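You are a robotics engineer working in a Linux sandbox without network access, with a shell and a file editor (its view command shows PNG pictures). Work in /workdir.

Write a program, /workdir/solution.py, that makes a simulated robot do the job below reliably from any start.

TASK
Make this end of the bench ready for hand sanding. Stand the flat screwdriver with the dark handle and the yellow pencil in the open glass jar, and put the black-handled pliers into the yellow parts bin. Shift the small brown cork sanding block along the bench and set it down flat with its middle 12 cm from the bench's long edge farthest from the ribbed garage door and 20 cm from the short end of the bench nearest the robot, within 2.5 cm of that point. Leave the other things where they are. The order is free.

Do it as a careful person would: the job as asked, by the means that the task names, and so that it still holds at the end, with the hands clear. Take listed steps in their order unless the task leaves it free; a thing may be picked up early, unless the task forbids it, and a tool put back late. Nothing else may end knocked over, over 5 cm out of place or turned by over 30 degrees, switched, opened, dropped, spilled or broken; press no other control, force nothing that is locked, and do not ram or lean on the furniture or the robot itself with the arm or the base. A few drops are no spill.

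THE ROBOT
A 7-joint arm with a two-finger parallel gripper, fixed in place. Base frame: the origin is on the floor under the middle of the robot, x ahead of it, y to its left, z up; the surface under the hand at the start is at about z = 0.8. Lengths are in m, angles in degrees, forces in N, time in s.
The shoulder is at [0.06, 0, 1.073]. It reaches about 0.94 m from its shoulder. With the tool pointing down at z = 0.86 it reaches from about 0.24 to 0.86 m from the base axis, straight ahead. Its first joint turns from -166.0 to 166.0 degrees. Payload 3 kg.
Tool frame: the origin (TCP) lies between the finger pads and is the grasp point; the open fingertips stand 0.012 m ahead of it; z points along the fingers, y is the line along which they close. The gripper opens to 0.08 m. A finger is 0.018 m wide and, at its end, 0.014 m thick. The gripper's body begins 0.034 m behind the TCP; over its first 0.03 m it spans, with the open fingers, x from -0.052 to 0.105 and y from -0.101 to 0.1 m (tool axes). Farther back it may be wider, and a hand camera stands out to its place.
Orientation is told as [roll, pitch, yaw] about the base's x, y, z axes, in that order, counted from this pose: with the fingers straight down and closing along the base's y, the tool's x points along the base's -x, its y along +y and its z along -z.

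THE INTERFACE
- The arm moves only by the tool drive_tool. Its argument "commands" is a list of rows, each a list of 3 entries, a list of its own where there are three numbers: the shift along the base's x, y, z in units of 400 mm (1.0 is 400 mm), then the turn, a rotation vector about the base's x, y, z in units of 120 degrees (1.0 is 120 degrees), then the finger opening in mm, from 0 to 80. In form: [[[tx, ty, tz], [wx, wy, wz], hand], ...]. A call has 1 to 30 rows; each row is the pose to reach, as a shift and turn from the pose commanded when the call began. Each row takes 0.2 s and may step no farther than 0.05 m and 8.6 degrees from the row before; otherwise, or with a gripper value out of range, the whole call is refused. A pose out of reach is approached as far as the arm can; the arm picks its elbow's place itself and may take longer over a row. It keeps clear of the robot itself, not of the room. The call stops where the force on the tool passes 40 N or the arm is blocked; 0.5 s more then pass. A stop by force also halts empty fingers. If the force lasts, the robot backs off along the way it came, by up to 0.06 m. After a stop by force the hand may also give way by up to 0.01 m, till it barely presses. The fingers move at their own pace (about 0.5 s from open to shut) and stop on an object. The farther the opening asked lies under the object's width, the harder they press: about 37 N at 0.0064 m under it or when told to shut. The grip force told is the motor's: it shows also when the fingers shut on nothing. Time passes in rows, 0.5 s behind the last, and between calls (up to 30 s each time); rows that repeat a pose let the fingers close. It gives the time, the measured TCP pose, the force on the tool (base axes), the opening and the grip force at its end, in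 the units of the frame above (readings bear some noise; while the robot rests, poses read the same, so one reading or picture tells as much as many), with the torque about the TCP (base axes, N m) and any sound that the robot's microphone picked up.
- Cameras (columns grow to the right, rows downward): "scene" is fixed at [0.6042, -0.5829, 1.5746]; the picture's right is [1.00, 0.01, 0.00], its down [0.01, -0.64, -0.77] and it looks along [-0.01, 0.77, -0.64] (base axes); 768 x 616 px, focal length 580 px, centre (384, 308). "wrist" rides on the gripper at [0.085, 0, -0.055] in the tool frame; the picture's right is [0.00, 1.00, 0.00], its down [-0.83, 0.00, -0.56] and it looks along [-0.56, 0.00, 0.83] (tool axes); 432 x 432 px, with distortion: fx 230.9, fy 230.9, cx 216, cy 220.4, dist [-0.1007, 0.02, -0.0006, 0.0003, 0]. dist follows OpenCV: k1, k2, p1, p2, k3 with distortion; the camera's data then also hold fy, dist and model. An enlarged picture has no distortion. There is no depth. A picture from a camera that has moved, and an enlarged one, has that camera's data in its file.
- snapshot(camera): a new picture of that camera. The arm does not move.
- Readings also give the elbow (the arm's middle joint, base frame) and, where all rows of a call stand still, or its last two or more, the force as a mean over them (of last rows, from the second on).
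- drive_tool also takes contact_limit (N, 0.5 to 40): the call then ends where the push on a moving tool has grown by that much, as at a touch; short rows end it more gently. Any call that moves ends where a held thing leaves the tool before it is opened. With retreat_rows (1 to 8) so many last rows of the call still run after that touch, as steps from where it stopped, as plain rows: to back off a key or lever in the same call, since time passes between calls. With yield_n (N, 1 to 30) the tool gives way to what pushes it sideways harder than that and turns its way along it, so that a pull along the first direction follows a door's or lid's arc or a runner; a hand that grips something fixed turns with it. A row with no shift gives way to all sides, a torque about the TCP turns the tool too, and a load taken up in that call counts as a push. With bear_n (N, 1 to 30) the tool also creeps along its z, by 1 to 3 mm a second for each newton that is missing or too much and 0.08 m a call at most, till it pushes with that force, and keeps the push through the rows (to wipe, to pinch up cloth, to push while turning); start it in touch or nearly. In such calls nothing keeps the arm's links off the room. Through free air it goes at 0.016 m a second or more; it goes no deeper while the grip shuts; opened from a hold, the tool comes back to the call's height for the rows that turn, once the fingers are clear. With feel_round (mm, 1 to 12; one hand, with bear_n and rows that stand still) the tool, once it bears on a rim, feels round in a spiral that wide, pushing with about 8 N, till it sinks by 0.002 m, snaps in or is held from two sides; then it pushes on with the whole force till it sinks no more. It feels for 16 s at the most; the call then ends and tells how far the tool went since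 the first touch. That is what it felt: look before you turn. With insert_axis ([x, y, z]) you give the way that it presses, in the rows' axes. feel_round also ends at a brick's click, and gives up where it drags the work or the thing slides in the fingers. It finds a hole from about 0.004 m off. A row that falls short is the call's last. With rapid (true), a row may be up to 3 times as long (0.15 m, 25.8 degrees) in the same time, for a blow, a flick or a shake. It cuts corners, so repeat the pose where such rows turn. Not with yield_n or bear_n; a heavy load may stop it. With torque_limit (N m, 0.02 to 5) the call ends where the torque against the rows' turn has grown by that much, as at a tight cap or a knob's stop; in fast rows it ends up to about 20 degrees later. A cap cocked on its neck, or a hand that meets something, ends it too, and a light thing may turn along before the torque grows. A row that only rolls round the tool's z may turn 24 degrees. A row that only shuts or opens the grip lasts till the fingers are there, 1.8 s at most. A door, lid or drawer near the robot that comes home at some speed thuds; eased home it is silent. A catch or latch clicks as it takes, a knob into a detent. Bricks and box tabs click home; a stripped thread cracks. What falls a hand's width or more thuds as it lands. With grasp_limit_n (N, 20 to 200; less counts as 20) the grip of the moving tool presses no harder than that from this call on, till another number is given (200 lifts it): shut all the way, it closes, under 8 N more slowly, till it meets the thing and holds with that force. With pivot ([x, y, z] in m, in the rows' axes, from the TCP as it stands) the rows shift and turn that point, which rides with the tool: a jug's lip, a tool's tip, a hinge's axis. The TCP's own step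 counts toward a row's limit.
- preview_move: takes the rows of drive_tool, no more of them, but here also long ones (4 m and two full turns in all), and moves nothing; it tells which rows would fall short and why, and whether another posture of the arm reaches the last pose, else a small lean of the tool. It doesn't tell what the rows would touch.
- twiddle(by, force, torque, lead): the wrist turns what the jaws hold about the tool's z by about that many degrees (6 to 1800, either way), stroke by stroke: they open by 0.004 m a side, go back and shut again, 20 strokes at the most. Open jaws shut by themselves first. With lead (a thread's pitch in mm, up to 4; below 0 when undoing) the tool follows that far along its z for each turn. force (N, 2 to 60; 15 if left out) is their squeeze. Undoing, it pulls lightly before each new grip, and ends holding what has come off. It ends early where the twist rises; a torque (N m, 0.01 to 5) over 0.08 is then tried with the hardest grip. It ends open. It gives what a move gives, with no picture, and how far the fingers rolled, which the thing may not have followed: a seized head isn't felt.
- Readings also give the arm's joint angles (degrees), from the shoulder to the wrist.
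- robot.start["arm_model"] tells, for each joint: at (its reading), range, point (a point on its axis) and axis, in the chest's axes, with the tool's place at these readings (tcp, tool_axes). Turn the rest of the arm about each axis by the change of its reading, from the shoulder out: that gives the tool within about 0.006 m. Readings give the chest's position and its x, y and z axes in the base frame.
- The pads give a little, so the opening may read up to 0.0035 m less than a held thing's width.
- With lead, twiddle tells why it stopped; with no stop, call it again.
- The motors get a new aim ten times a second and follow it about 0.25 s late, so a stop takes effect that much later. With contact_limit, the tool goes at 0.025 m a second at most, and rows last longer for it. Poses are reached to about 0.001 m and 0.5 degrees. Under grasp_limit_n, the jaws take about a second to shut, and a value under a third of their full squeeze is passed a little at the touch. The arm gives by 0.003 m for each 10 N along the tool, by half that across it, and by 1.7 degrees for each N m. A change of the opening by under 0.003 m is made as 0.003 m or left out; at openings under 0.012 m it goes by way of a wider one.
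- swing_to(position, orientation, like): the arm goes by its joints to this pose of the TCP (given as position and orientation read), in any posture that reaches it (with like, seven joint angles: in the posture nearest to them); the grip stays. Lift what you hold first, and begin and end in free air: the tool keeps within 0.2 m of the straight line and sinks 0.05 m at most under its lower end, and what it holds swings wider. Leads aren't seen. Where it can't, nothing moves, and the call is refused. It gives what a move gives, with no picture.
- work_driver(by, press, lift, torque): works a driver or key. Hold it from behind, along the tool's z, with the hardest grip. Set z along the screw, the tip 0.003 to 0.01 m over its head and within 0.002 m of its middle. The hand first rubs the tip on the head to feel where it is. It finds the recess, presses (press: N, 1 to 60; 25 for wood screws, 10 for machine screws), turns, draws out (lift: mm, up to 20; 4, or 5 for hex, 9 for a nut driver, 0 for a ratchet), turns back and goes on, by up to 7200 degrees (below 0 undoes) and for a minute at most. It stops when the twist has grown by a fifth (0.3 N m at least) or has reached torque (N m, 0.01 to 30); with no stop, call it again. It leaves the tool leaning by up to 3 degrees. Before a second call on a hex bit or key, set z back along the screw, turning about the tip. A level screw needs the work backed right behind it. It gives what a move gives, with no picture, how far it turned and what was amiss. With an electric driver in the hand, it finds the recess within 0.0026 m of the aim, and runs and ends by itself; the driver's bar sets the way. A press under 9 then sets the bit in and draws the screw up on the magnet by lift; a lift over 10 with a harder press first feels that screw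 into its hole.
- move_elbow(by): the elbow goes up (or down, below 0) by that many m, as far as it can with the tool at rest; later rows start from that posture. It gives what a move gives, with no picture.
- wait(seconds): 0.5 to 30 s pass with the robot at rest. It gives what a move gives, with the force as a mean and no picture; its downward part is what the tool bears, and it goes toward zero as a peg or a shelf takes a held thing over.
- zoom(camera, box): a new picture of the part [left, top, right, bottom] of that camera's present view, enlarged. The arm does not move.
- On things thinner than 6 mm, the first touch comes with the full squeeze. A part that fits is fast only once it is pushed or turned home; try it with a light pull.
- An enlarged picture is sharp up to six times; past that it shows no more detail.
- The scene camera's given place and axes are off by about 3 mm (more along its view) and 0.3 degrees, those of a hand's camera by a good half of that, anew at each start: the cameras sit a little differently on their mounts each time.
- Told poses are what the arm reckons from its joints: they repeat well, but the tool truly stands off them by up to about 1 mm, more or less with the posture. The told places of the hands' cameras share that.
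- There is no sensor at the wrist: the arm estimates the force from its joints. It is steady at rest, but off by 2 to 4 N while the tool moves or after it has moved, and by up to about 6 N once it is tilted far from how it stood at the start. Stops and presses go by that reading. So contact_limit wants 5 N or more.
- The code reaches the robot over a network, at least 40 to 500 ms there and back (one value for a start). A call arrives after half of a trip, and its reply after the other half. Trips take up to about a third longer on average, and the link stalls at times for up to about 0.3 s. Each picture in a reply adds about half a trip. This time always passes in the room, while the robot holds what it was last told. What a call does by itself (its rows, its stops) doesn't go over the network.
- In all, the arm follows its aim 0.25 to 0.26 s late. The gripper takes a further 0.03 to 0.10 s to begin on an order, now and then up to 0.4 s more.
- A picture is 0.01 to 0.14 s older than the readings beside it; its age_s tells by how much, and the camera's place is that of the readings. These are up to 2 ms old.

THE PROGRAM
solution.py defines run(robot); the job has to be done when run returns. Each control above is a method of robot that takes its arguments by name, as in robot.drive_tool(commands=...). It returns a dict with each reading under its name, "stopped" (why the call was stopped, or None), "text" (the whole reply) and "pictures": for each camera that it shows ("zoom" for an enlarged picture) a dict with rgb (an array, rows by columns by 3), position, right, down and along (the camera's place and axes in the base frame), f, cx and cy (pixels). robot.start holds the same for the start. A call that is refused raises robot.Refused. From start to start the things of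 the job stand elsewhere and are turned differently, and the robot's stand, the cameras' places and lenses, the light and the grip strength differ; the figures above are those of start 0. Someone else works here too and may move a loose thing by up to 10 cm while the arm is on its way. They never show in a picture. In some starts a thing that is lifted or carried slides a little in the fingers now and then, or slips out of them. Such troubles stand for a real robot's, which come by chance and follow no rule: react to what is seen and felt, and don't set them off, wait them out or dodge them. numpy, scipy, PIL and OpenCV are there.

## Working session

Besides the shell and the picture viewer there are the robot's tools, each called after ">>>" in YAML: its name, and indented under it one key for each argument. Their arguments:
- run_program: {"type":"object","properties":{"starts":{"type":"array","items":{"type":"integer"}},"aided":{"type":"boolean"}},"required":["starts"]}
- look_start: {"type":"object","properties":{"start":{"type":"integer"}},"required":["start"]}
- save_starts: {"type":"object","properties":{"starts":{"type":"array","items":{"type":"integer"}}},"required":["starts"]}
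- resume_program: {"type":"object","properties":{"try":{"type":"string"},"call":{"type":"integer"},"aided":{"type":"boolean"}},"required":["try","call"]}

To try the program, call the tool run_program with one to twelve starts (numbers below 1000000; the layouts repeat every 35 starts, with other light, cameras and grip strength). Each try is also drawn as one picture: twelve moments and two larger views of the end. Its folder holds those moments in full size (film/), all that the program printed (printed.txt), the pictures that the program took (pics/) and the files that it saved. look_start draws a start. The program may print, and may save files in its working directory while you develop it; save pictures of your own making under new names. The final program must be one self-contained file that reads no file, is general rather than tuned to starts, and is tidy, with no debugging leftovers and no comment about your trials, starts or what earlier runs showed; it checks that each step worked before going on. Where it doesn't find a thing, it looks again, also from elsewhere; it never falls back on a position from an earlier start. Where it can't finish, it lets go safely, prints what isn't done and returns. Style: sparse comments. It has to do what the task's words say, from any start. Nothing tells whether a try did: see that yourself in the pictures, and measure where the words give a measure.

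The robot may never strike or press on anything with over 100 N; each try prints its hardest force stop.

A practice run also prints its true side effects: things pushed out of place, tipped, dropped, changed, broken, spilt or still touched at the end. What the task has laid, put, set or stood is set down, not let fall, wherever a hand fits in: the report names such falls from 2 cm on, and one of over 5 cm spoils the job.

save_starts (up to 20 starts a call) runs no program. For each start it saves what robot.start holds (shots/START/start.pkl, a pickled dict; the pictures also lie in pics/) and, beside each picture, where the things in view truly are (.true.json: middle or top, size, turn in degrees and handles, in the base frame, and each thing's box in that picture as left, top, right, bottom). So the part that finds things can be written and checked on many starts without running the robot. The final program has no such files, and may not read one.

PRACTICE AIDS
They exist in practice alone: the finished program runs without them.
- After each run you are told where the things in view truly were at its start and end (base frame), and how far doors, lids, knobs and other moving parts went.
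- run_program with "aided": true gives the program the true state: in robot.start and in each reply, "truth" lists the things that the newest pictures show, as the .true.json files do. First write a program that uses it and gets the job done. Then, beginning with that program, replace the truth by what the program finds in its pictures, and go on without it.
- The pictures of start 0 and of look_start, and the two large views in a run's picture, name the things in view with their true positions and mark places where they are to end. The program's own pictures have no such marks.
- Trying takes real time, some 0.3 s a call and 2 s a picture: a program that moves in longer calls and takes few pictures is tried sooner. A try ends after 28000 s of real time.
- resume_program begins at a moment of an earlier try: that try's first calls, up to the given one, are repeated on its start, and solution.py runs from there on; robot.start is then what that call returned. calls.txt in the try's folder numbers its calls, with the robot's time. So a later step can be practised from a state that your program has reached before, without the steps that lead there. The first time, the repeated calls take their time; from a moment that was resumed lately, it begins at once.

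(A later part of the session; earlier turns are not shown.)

```bash
cd /workdir; cat src/g_things.py
```

```text
# ---------------------------------------------------------------- finding things

class Tubes:
    """A part made of balls (x, y, z, radius) that are strung along axes."""

    def __init__(self, cue, balls, axes=(1.0, 0, 0), ends=(), weight=1.0):
        self.cue, self.weight, self.ends = cue, weight, ends
        self.points, self.radii = balls[:, :3], balls[:, 3:]
        self.axes = np.broadcast_to(axes, self.points.shape)
        self.halo = max(0.005, 0.5 * self.radii.mean())

    def edges(self, poses, eye, reach):
        """Points just inside and just outside the outline seen from the eye, by pose and side."""
        centres = apply(poses, self.points)[:, None]
        axes = (self.axes @ np.swapaxes(poses[:, :3, :3], 1, 2))[:, None]
        across = np.cross(axes, unit(centres - eye))
        end_on = np.linalg.norm(across, axis=-1, keepdims=True) < 0.35
        across = np.where(end_on, np.nan, unit(across)) * np.array([1, -1])[:, None, None]
        inside = [centres + np.maximum(self.radii - reach, 0) * across]
        outside = [centres + (self.radii + reach) * across]
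        for end in self.ends:
            way = (reach + 0.002) * np.array([np.sign(end), 0, 0])
            tips = np.tile(self.points[np.abs(self.points[:, 0] - end) < 0.0021], (2, 2, 1))
            inside.append(apply(poses[:, None], tips - way))
            outside.append(apply(poses[:, None], tips + way))
        return np.concatenate(inside, 2), np.concatenate(outside, 2)

    def distance(self, x, y):
        return np.min([np.hypot(x - p[0], y - p[1]) - r for p, r in zip(self.points, self.radii)], axis=0)


class Hull:
    """A convex part, given by its corners."""

    def __init__(self, cue, points, weight=1.0):
        self.cue, self.points, self.weight, self.halo = cue, points, weight, 0.014

    def edges(self, poses, eye, reach):
        eye = apply(np.linalg.inv(poses[0]), eye[None])[0]
        rays = self.points - eye
        ahead = unit(rays.mean(0))
        right = unit(np.cross(ahead, [0.3, 0.9, 0.1]))
        seen = rays @ np.array([right, np.cross(ahead, right)]).T / np.maximum(rays @ ahead, 1e-3)[:, None]
        outline = self.points[cv2.convexHull(seen.astype(np.float32), returnPoints=False)[:, 0]]
        inside, outside = [], []
        for a, b in zip(outline, np.roll(outline, 1, 0)):
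            count = int(np.linalg.norm(b - a) / 0.005) + 1
            line = a + (np.arange(count)[:, None] + 0.5) / count * (b - a)
            across = unit(np.cross(b - a, a - eye))
            across *= reach * np.sign(across @ (a - self.points.mean(0)))
            inside.append(line - across)
            outside.append(line + across)
        return apply(poses, np.vstack(inside))[:, None], apply(poses, np.vstack(outside))[:, None]

    def distance(self, x, y):
        planes = spatial.ConvexHull(self.points[:, :2]).equations
        return np.max([a * x + b * y + c for a, b, c in planes], axis=0)


def corners(*levels):
    return np.array([(x, y, z) for z, x0, x1, y0, y1 in levels for x in (x0, x1) for y in (y0, y1)])


def section(tool, low, high):
    return np.insert(tool.balls[(tool.balls[:, 0] >= low) & (tool.balls[:, 0] <= high)], 2, 0, axis=1)


def pliers_parts(spread):
    head = corners((0, 0.032, 0.072, -0.0125, 0.0125), (0.004, 0.032, 0.086, -0.006, 0.006))
    return [Tubes("dark", gaping(section(PLIERS, -1, 0.012), spread), ends=(-0.0865,)),
            Hull("steel", gaping(head, spread), 0.5)]


PARTS = {
    "bin": [Hull("plastic", corners((0, -0.111, 0.111, -0.068, 0.068), (BIN_HEIGHT, -0.116, 0.116, -0.075, 0.075)))],
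    "sander": [Hull("rust", corners((0.02, -0.058, 0.118, -0.055, 0.055), (0.046, -0.05, 0.116, -0.055, 0.055))),
               Hull("grey", corners((0.133, -0.014, 0.114, -0.03, 0.03), (0.164, -0.013, 0.11, -0.031, 0.031))),
               Hull("grey", corners((0.134, -0.105, -0.03, -0.015, 0.015), (0.161, -0.079, -0.02, -0.015, 0.015)),
                    weight=0.5)],
    "jar": [Tubes("gold", np.c_[0.0435 * circle(48) + 0.1417 * UP, np.full(48, 0.0015)], np.cross(UP, circle(48))),
            Hull("glass", np.vstack([0.047 * circle(24) + z * UP for z in (0.004, 0.13)]))],
    "block": [Hull("cork", corners(*[(z, -0.0545, 0.0545, -0.0315, 0.0315) for z in (0, 0.027)]))],
    "screwdriver": [Tubes("dark", section(SCREWDRIVER, -1, 0), ends=(-0.1075,)),
                    Tubes("dark", section(SCREWDRIVER, 0.01, 0.1))],
    "pliers": pliers_parts(0),
    "pencil": [Tubes("pencil", section(PENCIL, -0.059, 0.058), ends=(-0.0575, 0.057))],
}
HIDING = {"bin": [1.04 * PARTS["bin"][0].points], "block": [1.06 * PARTS["block"][0].points],
          "sander": [corners((0, *box[:4]), (box[4], *box[:4])) for box in SANDER_BOXES[:4]]}
SYMMETRIC = ("pencil", "block", "bin")
CONVINCING = {"bin": 0.35, "sander": 0.18, "jar": 0.17, "block": 0.3,
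              "screwdriver": 0.29, "pliers": 0.29, "pencil": 0.5}
SEEN_INSIDE = {"pencil": 0.45, "screwdriver": 0.22, "pliers": 0.012}


class Finder:
    """Looks for one thing in some views, in which the tall things that may hide it are blanked out."""

    def __init__(self, name, views, others):
        self.name, self.views, self.parts = name, views, PARTS[name]
        self.weights = np.array([part.weight for part in self.parts])
        solids = [apply(pose, solid) for other, pose in others.items() if other != name
                  for solid in HIDING.get(other, ())]
        cues = {part.cue for part in self.parts} | ({"rust", "steel"} if name == "pencil" else set())
        self.layers = [{cue: view.cue(cue, solids) for cue in cues} for view in views]

    def contrasts(self, poses, reach, spread=0):
        """By part and pose: how well the outline shows, and how much of it is in sight."""
        parts = pliers_parts(spread) if spread else self.parts
        totals, amounts = np.zeros((2, len(parts), len(poses)))
        for view, layer in zip(self.views, self.layers):
            sharp = view.sharpness(poses[0, :3, 3])
            for k, part in enumerate(parts):
                inside, outside = (view.sample(layer[part.cue], points)
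                                   for points in part.edges(poses, view.pose[:3, 3], reach + 0.0006 / sharp))
                steps = np.clip(inside - outside, -0.5, 1)
                step = 0.7 * steps.min(1) + 0.3 * steps.max(1)
                totals[k] += sharp * np.nansum(step, 1) / step.shape[1]
                amounts[k] += sharp * np.isfinite(step).mean(1)
        return totals / (amounts + 0.15), amounts

    def score(self, poses, size, spread=0):
        return self.weights @ self.contrasts(poses, 0.0008 * size, spread)[0] / self.weights.sum()

    def likeness(self, pose):
        means = self.contrasts(pose[None], 0.002, self.spread(pose))[0][:, 0]
        likeness = np.average(means, weights=self.weights) / 2 + means.min() / 2
        if self.name in TOOLS:  # unlike the edge of something long, a tool does not go on past its ends
            likeness -= 0.6 * self.contrasts(pose @ shift([-0.125, 0.125]), 0.002)[0][0].max(initial=0.15) - 0.09
        return likeness

    def spread(self, pose):
        """The angle by which the thing lies open."""
        if self.name != "pliers":
            return 0
        return max(SPREADS, key=lambda spread: self.score(pose[None], 2, spread)[0] - 0.02 * (spread > 0))

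    def in_sight(self, pose):
        return self.contrasts(pose[None], 0.002)[1].min()

    def fit(self, pose):
        """The best pose on the bench near a guess, and its likeness."""
        rounds = {"bin": (20, 10), "sander": (20, 10), "block": (9,)}.get(self.name, ()) + (4, 2, 1, 0.5)
        pose = polish(self.score, pose, slide, (0.001, 0.001, 0.01 * (self.name != "jar")), rounds)
        if self.name == "pencil":
            pose = max((pose, pose @ turn("z", np.pi)), key=self.eraser)
        if self.name == "pliers" and 0.1 < self.likeness(pose) < 0.55:
            pose = max([pose] + [self.fit_open(pose, spread) for spread in SPREADS[1:]], key=self.likeness)
        return pose, self.likeness(pose)

    def fit_open(self, pose, spread):
        """The best pose of pliers that lie open by an angle, from one that fits their head and one handle."""
        score = functools.partial(self.score, spread=spread)
        guesses = pose @ shift(PLIERS_HINGE) @ turn("z", span(-0.6, 0.6, 0.03)) @ shift(-PLIERS_HINGE)
        return polish(score, guesses[np.argmax(score(guesses, 3))], slide, (0.001, 0.001, 0.01), (3, 1))

    def eraser(self, pose):
        rubber, ferrule = (apply(pose, shift(span(*xs, 0.001))[:, :3, 3])
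                           for xs in ((-0.073, -0.067), (-0.066, -0.059)))
        return sum(np.nansum(view.sample(layer["rust"], rubber)) + np.nansum(view.sample(layer["steel"], ferrule))
                   for view, layer in zip(self.views, self.layers))

    def top_view(self, part, grid):
        height = (resting(self.name)[2, 3] + part.points[:, 2].mean()) * UP
        total, amount = np.zeros((2,) + grid.points.shape[:2], np.float32)
        for view, layer in zip(self.views, self.layers):
            value = view.sample(masked_blur(layer[part.cue], 1), grid.points + height)
            if part.cue == "dark":
                value = np.clip(value - masked_blur(value, 0.03 / grid.cell), 0, 0.4)
            weight = np.isfinite(value) * view.sharpness(grid.points)
            total += np.nan_to_num(value) * weight
            amount += weight
        return (total / (amount + 0.05)) ** (4 if self.name == "bin" else 1)

    def candidates(self, grid, count):
        """The poses on a grid in the bench frame at which the top view is most like the thing."""
        half = int(0.14 / grid.cell)
        x, y = np.meshgrid(*[np.arange(-half, half + 1) * grid.cell] * 2)
        matches = []
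        for part in self.parts:
            image, distance = self.top_view(part, grid), part.distance(x, y)
            inside, halo = distance < 0.0005, (distance > 0.002) & (distance < 0.002 + part.halo)
            for side in (halo & (y > 0), halo & (y < 0)) if part.cue == "dark" else (halo,):
                matches.append((image, (inside / inside.sum() - side / side.sum()).astype(np.float32)))
        on_bench = (grid.xs > 0.012) & (np.abs(grid.ys[:, None]) < BENCH_WIDTH / 2 - 0.012)
        around = np.ones((2 * int(0.015 / grid.cell) + 1,) * 2, np.uint8)
        peaks = []
        for angle in np.arange(0, 1 if self.name == "jar" else 180 if self.name in SYMMETRIC else 360, 4.0):
            spin = cv2.getRotationMatrix2D((half, half), -angle, 1)
            each = [cv2.filter2D(image, -1, cv2.warpAffine(kernel, spin, kernel.shape), borderType=cv2.BORDER_CONSTANT)
                    for image, kernel in matches]
            score = np.where(on_bench, np.mean(each, 0) + np.min(each, 0), np.float32(-9))
            r, c = np.nonzero(on_bench & (score == cv2.dilate(score, around)))
            peaks += sorted(zip(score[r, c], grid.xs[c], grid.ys[r], [angle] * len(r)))[-count:]
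        peaks = np.array(sorted(peaks, reverse=True)).reshape(-1, 4)
        for _ in range(count):
            if len(peaks):
                _, x, y, angle = peaks[0]
                yield grid.pose @ shift(x, y) @ turn("z", np.radians(angle)) @ resting(self.name)
                near = np.abs(peaks[:, 1:3] - (x, y)).max(1) < 0.03
                peaks = peaks[~near | (np.abs((peaks[:, 3] - angle + 180) % 360 - 180) > 40)]

    def search(self, bench, middle=(0.4, 0.0), reach=0.5, count=4):
        """The best pose in a square of the bench, and its likeness."""
        xs, ys = np.add.outer(middle, (-reach, reach))
        grid = Grid(bench, xs, ys, 0.002 if self.name in TOOLS or self.name == "jar" else 0.004)
        best = (None, -np.inf)
        for k, guess in enumerate(self.candidates(grid, 3 * count)):
            if k >= count and best[1] > 1.4 * CONVINCING[self.name]:
                break
            best = max(best, self.fit(guess), key=lambda found: found[1])
        return best

    def track(self, bench, known):
        """The best pose near a known one, or farther off if someone has moved the thing."""
        pose, likeness = self.fit(known)
        if likeness < 1.7 * CONVINCING[self.name]:
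            far, far_likeness = self.search(bench, (np.linalg.inv(bench) @ known)[:2, 3], 0.22, 2)
            if far_likeness > likeness + 0.08 and apart(far, known)[0] < 0.16:
                pose, likeness = far, far_likeness
        if self.name == "jar":
            pose = flat(*pose[:2, 3], heading(known))
        elif self.name in ("block", "bin") and pose[:3, 0] @ known[:3, 0] < 0:
            pose = pose @ turn("z", np.pi)
        return pose, likeness

    def in_hand(self, tool, hold, twist):
        """The hold that the pictures show: a thing may slide between the pads, a tool may turn, pliers may skew too."""
        pads, known = tool @ shift(z=PAD_Z), tool @ np.linalg.inv(hold)
        turns, swings = self.name in TOOLS, self.name == "pliers"

        def moves(pose, offsets):
            along = shift(*(offsets[:, :1] * pose[:3, 0] + offsets[:, 1:2] * pose[:3, 2]).T)
            skew = shift(*pads_of(hold)) @ turn("z", offsets[:, 3]) @ shift(*-pads_of(hold))
            return pads @ turn("y", offsets[:, 2]) @ np.linalg.inv(pads) @ along @ pose @ skew

        def score(poses, size):
            slid = np.linalg.norm((np.linalg.inv(poses) @ pads)[:, :3, 3] - pads_of(hold), axis=1)
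            turned = (poses[:, :3, 0] - known[:3, 0]) @ tool[:3, :3] * [not swings, 1, not swings]
            seen = np.max([self.score(poses @ turn("x", roll), size) for roll in {0, -twist, twist}], 0)
            return seen - 5 * slid - 0.6 * np.linalg.norm(turned, axis=1)

        slides = span(-0.016, 0.016, 0.004)
        angles, skews = np.radians(span(-100, 100, 2) if turns else [0]), np.radians([0, -5, 5] if swings else [0])
        guesses = moves(known, np.hstack([combos([0, -0.01, 0.01], [0], angles, skews),
                                          combos(slides, slides, [0], [0])]).T)
        fits = np.array([polish(score, guess, moves, (0.001, 0.0007, 0.008 * turns, 0.008 * swings), (3, 1.5, 0.7))
                         for guess in (known, guesses[np.argmax(score(guesses, 4))])])
        before, after = score(known[None], 2)[0], score(fits, 2)
        best = fits[np.argmax(after)]
        sight = self.contrasts(np.array([known, best]), 0.002)[1][0].min()  # the palm may hide all but the handle
        if after.max() > max(0.12 if twist else 0.2, before + 0.08, before / 0.8) and sight > 0.3:
            return np.linalg.inv(best) @ tool
        return hold

    def in_jar(self, jar):
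        """The likeliest pose of the tool leaning in the jar, and how plainly the views show it."""
        bearing, lean, foot, side = combos(np.radians(np.arange(0, 360, 8)), np.radians([10, 17, 23, 30]),
                                           (-0.04, -0.025), (-0.02, 0, 0.02))
        poses = (jar @ turn("z", bearing) @ shift(foot, side, JAR_FLOOR) @ turn("y", np.pi / 2 + lean)
                 @ shift(-TOOLS[self.name].reach))

        def moves(pose, offsets):
            return (pose @ shift(0, offsets[:, 0], offsets[:, 1]) @ turn("y", offsets[:, 2]) @ turn("z", offsets[:, 3]))

        def plainness(pose):
            handle = self.contrasts(pose[None], 0.002)[0][0, 0]  # seen end on, it hides the shaft
            return max(self.likeness(pose) * (self.in_sight(pose) > 0.5), handle - 0.25)

        fits = [polish(self.score, pose, moves, (0.001, 0.001, 0.015, 0.015), (4, 2, 1))
                for pose in poses[np.argsort(self.score(poses, 5))[-3:]]]
        return max(((pose, plainness(pose)) for pose in fits), key=lambda found: found[1])

    def dark_share(self, pose):
        """The share of the bin's inside that something dark covers; what shows through its low end is left out."""
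        rim = Grid(pose @ shift(z=BIN_HEIGHT), (-0.1, 0.1), (-0.06, 0.06), 0.002).points
        shares = [0.0]
        for view, layer in zip(self.views, self.layers):
            rays = rim - view.pose[:3, 3]
            lower = apply(np.linalg.inv(pose), rim + rays * (BIN_LIP - BIN_HEIGHT) / rays[..., 2:])
            plastic = np.where(np.abs(lower[..., 0]) < 0.095, view.sample(layer["plastic"], rim), np.nan)
            if view.distortion is not None and (plastic > 0.7).mean() > 0.15:
                light = view.sample(view.light, rim)
                dark = (plastic < 0.3) & (light < np.median(light[plastic > 0.7]) - 0.3)
                shares.append(dark.sum() / np.isfinite(plastic).sum())
        return max(shares)
```

```bash
cd /workdir; cat src/h_job.py
```

```text
# ---------------------------------------------------------------- the job

class Eyes:
    def __init__(self, robot, arm):
        self.robot, self.arm = robot, arm
        self.cameras = {"scene": Camera(1.0), "wrist": Camera(0.6)}
        self.scene = self.snapshot("scene")

    def view(self, camera, picture):
        """A picture with the robot itself blanked out."""
        view, arm = View(picture, self.cameras[camera]), self.arm
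        solids = [apply(arm.pose, part) for part in fingers(arm.opening) + [PALM]]
        if camera == "scene":
            solids += arm.kinematics.solids(arm.joints) + [apply(arm.pose, part) for part in FITTINGS]
        view.hide(solids)
        return view

    def snapshot(self, camera):
        return self.view(camera, self.robot.snapshot(camera=camera)["pictures"][camera])

    def zoom(self, points, radius):
        """An enlarged scene picture of everything within the radius of the points."""
        pixels = self.scene.project(np.reshape(points, (-1, 1, 3)) + np.vstack([radius * circle(12), 0.16 * UP]))
        low, high = (np.nan_to_num(bound(pixels, (0, 1))).clip(0, self.scene.size) for bound in (np.min, np.max))
        size = self.scene.size * np.clip(((high - low) / self.scene.size).max(), 0.2, 1)
        low = np.clip((low + high - size) / 2, 0, self.scene.size - size)
        reply = self.robot.zoom(camera="scene", box=[int(value) for value in (*low, *(low + size))])
        return self.view("scene", reply["pictures"]["zoom"])

    def look(self, points, radius=0.24):
        return [self.snapshot("wrist"), self.zoom(points, radius)]


class Load:
    """A thing in the hand: where it lay, how it was taken, how it is held now and at what slope it stops sagging."""

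    def __init__(self, name, origin, tool, width):
        self.name, self.origin, self.width = name, origin, width
        hold = np.linalg.inv(origin) @ tool
        self.taken = self.hold = aligned(hold) if name in TOOLS else hold
        self.hang = 0.0

    def pose(self, tool):
        return tool @ np.linalg.inv(self.hold)

    def level(self):
        """The hold once the thing lies on the bench again."""
        return shift(pads_of(self.hold)[0] - pads_of(self.taken)[0]) @ self.taken

    def sag(self):
        return tilt_of(self.hold) - tilt_of(self.taken)

    def twist(self, opening):
        """The angle by which the pliers have rolled between the pads, told by how far the fingers have closed in."""
        narrowing = (self.name == "pliers") * (self.width - opening)
        return np.arccos(1 - narrowing / 0.041) if narrowing > 0.001 else 0.0

    def is_loose(self, opening):
        return self.twist(opening) > 0 or pads_of(self.hold)[2] > pads_of(self.taken)[2] + 0.005

    def touch_down(self, tool):
        """Take an early touch to mean that the nose of the pliers hangs lower than was seen."""
        lever, height = PLIERS.reach - pads_of(self.hold)[0], pads_of(tool)[2] - BENCH_Z
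        if self.name == "pliers" and max(0.12, height - 0.02) < lever:
            self.hold = swung(self.hold, np.arcsin(min(1, height / lever)) + np.arcsin(self.pose(tool)[2, 0]))

    def points(self):
        """The loaded hand in the tool frame, with room for the pliers' heavy head to swing down."""
        swing = (self.name == "pliers") * (PLIERS.reach + abs(pads_of(self.hold)[0]) - 0.035)
        return np.vstack([loaded_hand(self.name, self.hold), swing * circle(24)[:, [0, 2, 1]]])


def displacement(a, b):
    ends = [(-0.07, 0, 0), (0.07, 0, 0)]
    return np.linalg.norm(apply(a, ends) - apply(b, ends), axis=1).max()


class Job:
    def __init__(self, robot):
        self.setbacks = (Trouble, robot.Refused)
        self.arm = Arm(robot)
        self.eyes = Eyes(robot, self.arm)
        self.planner = Planner(self.arm.kinematics)
        self.things = self.planner.things
        self.goal = None
        self.load = None
        self.done = set()
        self.first_seen = {}
        self.fallen = {}
        self.fresh_grips = []
        self.tours = 0

    # -- moving

    def move(self, poses, **options):
        stopped = self.arm.follow(poses, **options)
        if self.load and stopped:
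            self.arm.set_grip(0)
        if self.load and self.arm.opening < 0.0025:
            load, self.load = self.load, None
            self.fallen[load.name] = (load.pose(self.arm.pose)[:2, 3], self.tours)
            raise Slip(f"the {load.name} slipped out of the fingers")
        return stopped

    def route(self, goal):
        points = self.load.points() if self.load else hand_points(0.08)
        return self.planner.route(self.arm.aim, self.arm.joints, goal, points)

    def column(self, pose, start, end):
        return self.arm.kinematics.raised(pose, span(start, end, 0.02))

    def rise(self):
        foot = self.arm.aim
        height = self.route(foot)[0][0, 2, 3] - foot[2, 3]
        if height > 0.002:
            way = self.column(foot, 0, height)
            self.move(way[1:2], step=0.007)
            self.move(way[2:])

    def travel(self, goal):
        """Go up, and across to above the goal."""
        self.rise()
        path, joints = self.route(goal)
        stopped = self.move(path)
        if stopped == FELL_SHORT:
            self.move([shift(z=0.06) @ self.arm.aim])
            stopped = self.arm.swing(shift(z=0.06) @ path[-1], joints)
            if stopped is None or stopped == FELL_SHORT:
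                stopped = self.move(path[-1:])
        if stopped:
            self.planner.failures.append(goal)
            raise Trouble(f"the hand did not get to its place: {stopped}")
        self.arm.lift_elbow(joints)

    def descend(self, goal, height=0.0, contact_limit=8):
        """Go down to a height over the goal, unless something is in the way."""
        start = max(self.arm.aim[2, 3] - goal[2, 3], height)
        options = {"contact_limit": contact_limit} if contact_limit else {}
        return self.move(self.column(goal, start, height), **options)

    def lower(self, way, touches=3):
        """Go down to a way and feel along it; gives how far from its end the hand has stopped."""
        stopped = self.descend(way[0])
        curved = len(way) > 2 and apart(self.arm.pose, way[0])[0] < 0.03
        for touch in range(touches if curved else not stopped):
            passed = np.argmin(apart(self.arm.pose, way[:-1])[0])
            touched = self.move(way[passed + 1:], step=0.002, contact_limit=6 + 1.5 * touch)
            if not touched or apart(self.arm.pose, way[-1])[0] < 0.015:
                break
        return apart(self.arm.pose, way[-1])[0]

    # -- looking

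    def tour(self, bench):
        """Pictures of this end of the bench from four places; each tour has places of its own."""
        wobble = 0.05 * circle(5)[2 * self.tours % 5] * (self.tours > 0)
        spots = apply(bench, np.array([(0.17, 0.2, 0), (0.17, -0.18, 0), (0.5, -0.18, 0), (0.5, 0.2, 0)]) + wobble)
        bearings = self.arm.kinematics.bearing(spots)
        way = 1 if self.arm.kinematics.bearing(self.arm.pose[:3, 3]) < bearings.mean() else -1
        spots = spots[np.argsort(way * bearings)]
        rolls = np.radians([-50, 10, 70, 130])[::(-1) ** self.tours]
        self.tours += 1
        views = []
        for k, (spot, roll) in enumerate(zip(spots, rolls)):
            self.hover_over(spot, roll)
            views += self.eyes.look(spots[(k + 2) % 4], 0.26)
        return views

    def hover_over(self, spot, roll):
        pose = self.planner.viewpoint(spot, roll)
        if pose is None:
            return
        if self.arm.is_wound_up():
            self.arm.unwind(pose)
        with contextlib.suppress(Trouble):
            self.travel(pose)

    def find_door(self, views, bench):
        """The side of the bench on which the garage door is; looks down past both long edges until that is plain."""
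        looks = [(0.25, 0), (0.4, 1.6), (0.15, -0.8)]
        while not (side := door_side(views, bench)):
            if not looks:
                raise Trouble("could not make out the garage door")
            along, roll = looks.pop(0)
            for spot in apply(bench, [(along, -0.38, 0), (along, 0.38, 0)]):
                self.hover_over(spot, roll)
                views = views + [self.eyes.snapshot("wrist")]
        return side

    def measure_bench(self):
        views = [self.eyes.scene, self.eyes.snapshot("wrist")]
        bench = find_bench(views)
        for _ in range(3):
            views = views[:2] + views[2:][-8:] + self.tour(bench)
            before, bench = bench, find_bench(views)
            if apart(before, bench)[0] < 0.1:
                break
        side = self.find_door(views, bench)
        calibrate(views, bench)
        self.planner.bench = bench = fit_bench(views, bench)
        self.goal = apply(bench, [(GOAL_FROM_END, -side * (BENCH_WIDTH / 2 - GOAL_FROM_EDGE), 0)])[0]
        return views

    def survey(self):
        """Find everything that stands or lies on this end of the bench."""
        views = self.measure_bench() if self.goal is None else self.tour(self.planner.bench)
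        grid = Grid(self.planner.bench, (0, 0.9), (-BENCH_WIDTH / 2, BENCH_WIDTH / 2), 0.002)
        bare = bare_bench(views, grid)
        learn_colours(views, grid, bare)
        for name in PARTS:
            if name in TOOLS and name in self.done:
                continue
            finder = Finder(name, views, self.things)
            finds = [finder.search(self.planner.bench)]
            if name in self.things:
                finds.append(finder.fit(self.things[name]))
            if name in self.fallen:
                spot = np.linalg.inv(self.planner.bench) @ flat(*self.fallen[name][0])
                finds.append(finder.search(self.planner.bench, spot[:2, 3], 0.2))
            finds = [(pose, likeness) for pose, likeness in finds if pose is not None
                     and likeness > self.convincing(name, pose) and not self.is_lookalike(name, pose, likeness)]
            if finds:
                self.record(finder, max(finds, key=lambda found: found[1])[0])
                self.first_seen.setdefault(name, (views, self.things[name]))
            elif name in HELD_WIDTHS:
                self.things.pop(name, None)
        self.planner.mark_clutter(grid, bare)

    def record(self, finder, pose):
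        self.things[finder.name] = pose
        if finder.name == "pliers":
            self.planner.spread = finder.spread(pose)

    def convincing(self, name, pose):
        """The likeness that a find needs; less, tour by tour, where the thing fell, as it may lean on something."""
        if name not in self.fallen:
            return CONVINCING[name]
        spot, tours = self.fallen[name]
        near = np.linalg.norm(pose[:2, 3] - spot) < 0.2
        return CONVINCING[name] * np.clip(0.6 ** (near * (self.tours - tours - 1)), 0.4, 1)

    def is_lookalike(self, name, pose, likeness):
        """Whether the spot looked much the same when the thing was first found somewhere else."""
        views, first = self.first_seen.get(name, (None, pose))
        return apart(first, pose)[0] > 0.2 and Finder(name, views, {}).likeness(pose) > 0.45 * likeness

    def refresh(self, views, needed=None):
        """Bring the things near the hand up to date; gives how far the farthest has moved."""
        moved = 0.0
        for name, known in list(self.things.items()):
            if name != needed and apart(known, self.arm.pose)[0] > 0.45:
                continue
            finder = Finder(name, [view for view in views if view.overlooks(known)], self.things)
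            before, sight, enough = finder.likeness(known), finder.in_sight(known), self.convincing(name, known)
            if sight < 0.3 or (name != needed and before > enough * min(sight, 1)):
                continue
            pose, likeness = finder.track(self.planner.bench, known)
            distance = displacement(pose, known)
            if likeness > max(enough, before + 0.05 + 5 * min(distance, 0.02)):
                self.record(finder, pose)
                moved = max(moved, distance)
            elif name == needed and sight > 0.6 and max(likeness, before) < 0.6 * enough:
                raise Trouble(f"lost sight of the {name}")
        return moved

    def recheck_hold(self, views):
        """See whether the held thing has turned or slid; gives by how much."""
        load = self.load
        before, sag, hang = load.pose(self.arm.pose), load.sag(), load.hang
        load.hold = Finder(load.name, views, {}).in_hand(self.arm.pose, load.hold, load.twist(self.arm.opening))
        after = load.pose(self.arm.pose)
        slope = max(0.0, np.arcsin(-after[2, 0]))
        load.hang = slope if load.sag() > sag + PIVOT else min(hang, slope)
        return max(displacement(before, after), 0.1 * (hang - load.hang))

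    def nose_gap(self):
        """How high the nose of the held pliers is over the bin's floor."""
        nose = self.load.pose(self.arm.pose) @ shift(PLIERS.reach)
        return max(0.0, nose[2, 3] - BENCH_Z - BIN_FLOOR - 0.003)

    def is_caught(self, views):
        """Whether the held tool has been swung aside, as by a rim, instead of reaching down into its container."""
        self.recheck_hold(views)
        if self.load.name == "pliers":
            return self.nose_gap() > 0.025
        finder, pose = Finder(self.load.name, views, {}), self.load.pose(self.arm.pose)
        return finder.in_sight(pose) > 0.3 and finder.score(pose[None], 2)[0] < 0.05

    def evidence_inside(self, name, views):
        """How plainly the views show a tool in its container; 1 is just enough."""
        container = self.things[CONTAINERS[name]]
        if CONTAINERS[name] == "bin":
            return Finder("bin", views, self.things).dark_share(container) / SEEN_INSIDE[name]
        pose, plainness = Finder(name, views, {}).in_jar(container)
        if plainness > SEEN_INSIDE[name]:
            self.planner.standing[name] = np.linalg.inv(container) @ pose
        return plainness / SEEN_INSIDE[name]

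    def confirm(self, name):
        """Look for a tool in its container, from other places if need be."""
        views = []
        for roll, needed in ((None, 1.5), (0, 1.2), (1.6, 1.0)):
            spot = self.things[CONTAINERS[name]][:3, 3]
            if roll is not None:
                self.hover_over(spot, roll)
            views += self.eyes.look(spot + 0.05 * UP, 0.16)
            self.refresh(views[-2:])
            if self.evidence_inside(name, views) > needed:
                return
        raise Trouble(f"cannot see the {name} in the {CONTAINERS[name]}")

    # -- handling

    def take(self, name, choose):
        """Pick a thing up; choose gives a hold and places for it, and is asked again whenever things have moved."""
        self.arm.grip = OPEN_TO_TAKE[name]
        for _ in range(4):
            hold, places = choose()
            self.travel(self.things[name] @ hold)
            if self.approach(name, hold):
                break
        else:
            raise Stuck(f"could not get the fingers round the {name}")
        self.arm.set_grip(0)
        if not HELD_WIDTHS[name][0] < self.arm.opening < HELD_WIDTHS[name][1]:
            self.let_go(OPEN_TO_TAKE[name])
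            self.planner.failures.append(self.things[name] @ hold)
            raise Stuck(f"the fingers did not close on the {name}")
        load = self.load = Load(name, self.things.pop(name), self.arm.pose, self.arm.opening)
        self.fallen.pop(name, None)
        self.planner.standing.pop(name, None)
        if name == "pliers" and pads_of(load.hold)[0] < 0.03:
            self.planner.spread = 0.0
        inside = self.planner.inward(name, load.origin, self.arm.aim)
        if inside is not None:
            self.move([shift(z=LOW_LIFT) @ self.arm.aim], step=0.007)
            self.move([inside], step=0.005, contact_limit=10)
        self.rise()
        if name == "block" and self.arm.opening < BLOCK_WIDTH + 0.001:
            load.taken = load.hold = aligned(load.hold)
        self.recheck_hold(self.eyes.look(self.arm.pose[:3, 3] - 0.1 * UP, 0.2))
        if places is None and self.fresh_grips.count(name) < 2 and load.is_loose(self.arm.opening):
            self.fresh_grips.append(name)
            raise Trouble(f"the {name} slid in the fingers, which calls for a fresh grip")
        return places

    def approach(self, name, hold):
        """Go down to a hold in stages, looking before and after each; False if the plan no longer fits."""
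        def disturbed():
            return self.refresh(self.eyes.look(self.things[name][:3, 3]), name) > 0.008

        if disturbed():
            return False
        goal, slack = self.things[name] @ hold, 0.005 * (name in ("pencil", "pliers"))
        blocked = self.descend(goal, 0.06)
        if not blocked:
            if disturbed():
                return False
            goal = self.things[name] @ hold
            heights = np.r_[0.012, span(0.002, -slack, 0.0004)]  # the fingertips meet the hard bench slowly
            blocked = self.lower(shift(z=heights) @ goal, touches=1) > slack + 0.004
        if blocked:
            if not disturbed():
                self.planner.failures.append(goal)
            return False
        if slack:
            self.move([shift(z=max(0.0008, goal[2, 3] - 0.002 - self.arm.pose[2, 3])) @ self.arm.pose])
        return not disturbed()

    def drag(self, name):
        """Draw a thing that the fingers cannot get hold of out into the open, bearing lightly on it."""
        hold, pull = self.planner.dragging(name)
        goal = self.things[name] @ hold
        self.arm.grip = 0
        self.travel(goal)
        if self.refresh(self.eyes.look(goal[:3, 3])) < 0.008 and self.lower(shift(z=[0.015, -0.004]) @ goal) < 0.036:
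            pressed = shift(z=-0.002) @ self.arm.pose
            self.move([pressed])
            self.move([shift(*pull) @ pressed], step=0.004, contact_limit=20)
        self.rise()

    def let_go(self, opening):
        self.load = None
        self.arm.set_grip(opening)
        self.rise()

    def bring(self, plan, needed=None):
        """Bring the held thing above the way that plan gives, until a fresh look finds little changed.

        plan is told whether it is asked for the first time, for then a look is sure to follow."""
        change = np.inf
        for looks_left in (3, 2, 1, 0):
            way = plan(np.isinf(change))
            self.travel(way[0])
            if change < 0.012 or not looks_left:
                break
            views = self.eyes.look([np.r_[way[0, :2, 3], BENCH_Z], self.arm.pose[:3, 3] - 0.1 * UP], 0.2)
            change = max(self.refresh(views, needed), self.recheck_hold(views))
            if change < 0.003:
                break
        return way

    def lay(self, places, cost):
        """Set the held thing down on the bench, at the best of the places."""
        load = self.load
        for _ in range(2):
            way = self.bring(lambda _: self.planner.laying(load.name, load.level(), load.sag(), places, cost))
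            if self.lower(way, 8 if abs(load.sag()) > PIVOT else 3) < 0.035:
                break
            self.planner.failures.append(way[0])
            load.touch_down(self.arm.pose)
        else:
            raise Trouble(f"something is in the way of setting the {load.name} down")
        self.things[load.name] = place = way[-2] @ np.linalg.inv(load.level())
        self.let_go(OPEN_TO_TAKE[load.name])
        self.refresh(self.eyes.look(place[:3, 3]), load.name)

    def leave_in_bin(self):
        """Let go of the pliers while their nose bears on the floor; the hand tips, as the rim may hold it up."""
        load = self.load
        self.move([shift(z=-self.nose_gap()) @ self.arm.pose], step=0.002, contact_limit=6)
        share, tip = span(0.1, 1, 0.1), 0.08 + min(0.05, self.nose_gap() / 0.12)
        poses = shift(z=-0.005 * share) @ load.pose(self.arm.pose) @ swung(load.hold, -tip * share)
        self.arm.open_on_the_way(poses, OPEN_TO_LEAVE["pliers"])

    def put_in(self):
        """Stand the held tool on the floor of its container and let go."""
        load, container = self.load, CONTAINERS[self.load.name]

        def plan(first):
            cost, way = self.planner.putting(load.name, load.hold, load.hang, may_sag=first)
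            if np.isinf(cost):
                raise Trouble(f"found no way into the {container} with this hold")
            return way

        for slack in (0.02, 0.03, 0.04):
            way = self.bring(plan, container)
            if container == "bin":
                over_rim = apply(way[0], hand_points(0.08))[:, 2].min() - BENCH_Z - BIN_HEIGHT
                self.descend(way[0], max(0.025, 0.02 - over_rim), contact_limit=None)
            left = self.lower(way)
            views = self.eyes.look(self.things[container][:3, 3])
            steady, caught = self.refresh(views, container) < 0.025, self.is_caught(views)
            if steady and left < slack and not caught:
                break
            if steady:
                self.planner.failures.append(way[0])
            if caught:
                raise Trouble(f"the {load.name} caught on the rim of the {container}")
        else:
            raise Trouble(f"the {load.name} did not go down into the {container}")
        if container == "jar":
            self.planner.standing[load.name] = np.linalg.inv(self.things["jar"]) @ load.pose(self.arm.pose)
        else:
            self.leave_in_bin()
        self.let_go(OPEN_TO_LEAVE[load.name])

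    def put_aside(self):
        """Set whatever is still in the hand down on the bench, and bring the hand clear."""
        with contextlib.suppress(*self.setbacks):
            if self.load:
                self.lay(*self.planner.free_places(self.load.name, [self.load.origin[:3, 3], self.goal]))
        with contextlib.suppress(*self.setbacks):
            if self.load:
                back = self.load.origin @ self.load.taken
                self.travel(back)
                self.lower(shift(z=[0.02, -0.005]) @ back)
                self.let_go(OPEN_TO_TAKE[self.load.name])
        with contextlib.suppress(*self.setbacks):
            self.rise()

    def stow(self, name):
        for may_move in (True, True, False):
            places = self.take(name, lambda: self.planner.for_tool(name, self.goal, may_move))
            if places is None:
                break
            self.lay(*places)
        self.put_in()
        self.confirm(name)

    def shift_block(self):
        self.refresh(self.eyes.look(self.things["block"][:3, 3]), "block")
        for tolerance in (0.01, 0.012, 0.015, 0.02):
            off = np.linalg.norm((self.things["block"][:3, 3] - self.goal)[:2])
            if off < tolerance and "block" not in self.fallen:
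                return
            self.lay(*self.take("block", lambda: self.planner.for_block(self.goal)))
        raise Trouble("the block is not at its place")

    def attempt(self, name):
        for thing in [CONTAINERS.get(name, name)] + ["sander"] * (self.tours < 3):
            if thing not in self.things:
                raise Trouble(f"cannot find the {thing}")
        if name == "block":
            self.shift_block()
        elif name in self.things:
            self.done.discard("block")
            self.stow(name)
        else:
            self.confirm(name)

    def run(self):
        tries = dict.fromkeys(["pencil", "pliers", "screwdriver", "block"], 0)
        stuck, stale = dict.fromkeys(tries, 0), True
        while steps := [name for name in tries if name not in self.done and tries[name] < 8]:
            if "pencil" in steps and "screwdriver" in steps:
                steps.remove("screwdriver")  # its handle would bar the way into the jar
            name = min(steps, key=lambda name: tries[name] // 2 + 2.5 * (name == "block"))
            self.planner.margin = 0.011 if tries[name] < 2 else 0.005
            try:
                if self.load:
                    raise Trouble("the hand is not free")
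                if stale:
                    self.survey()
                    stale = False
                if stuck[name] >= 2 and name in self.things:
                    stuck[name] = 0
                    self.drag(name)
                    self.survey()
                self.attempt(name)
                self.done.add(name)
            except self.setbacks as trouble:
                print(f"{name}: {trouble}")
                tries[name] += 0.5 if isinstance(trouble, Slip) else 1
                stuck[name] = stuck[name] + 1 if isinstance(trouble, Stuck) else 0
                self.put_aside()
                stale = True
        for name in tries:
            if name not in self.done:
                print(f"Not done: the {name}.")


def run(robot):
    Job(robot).run()
```

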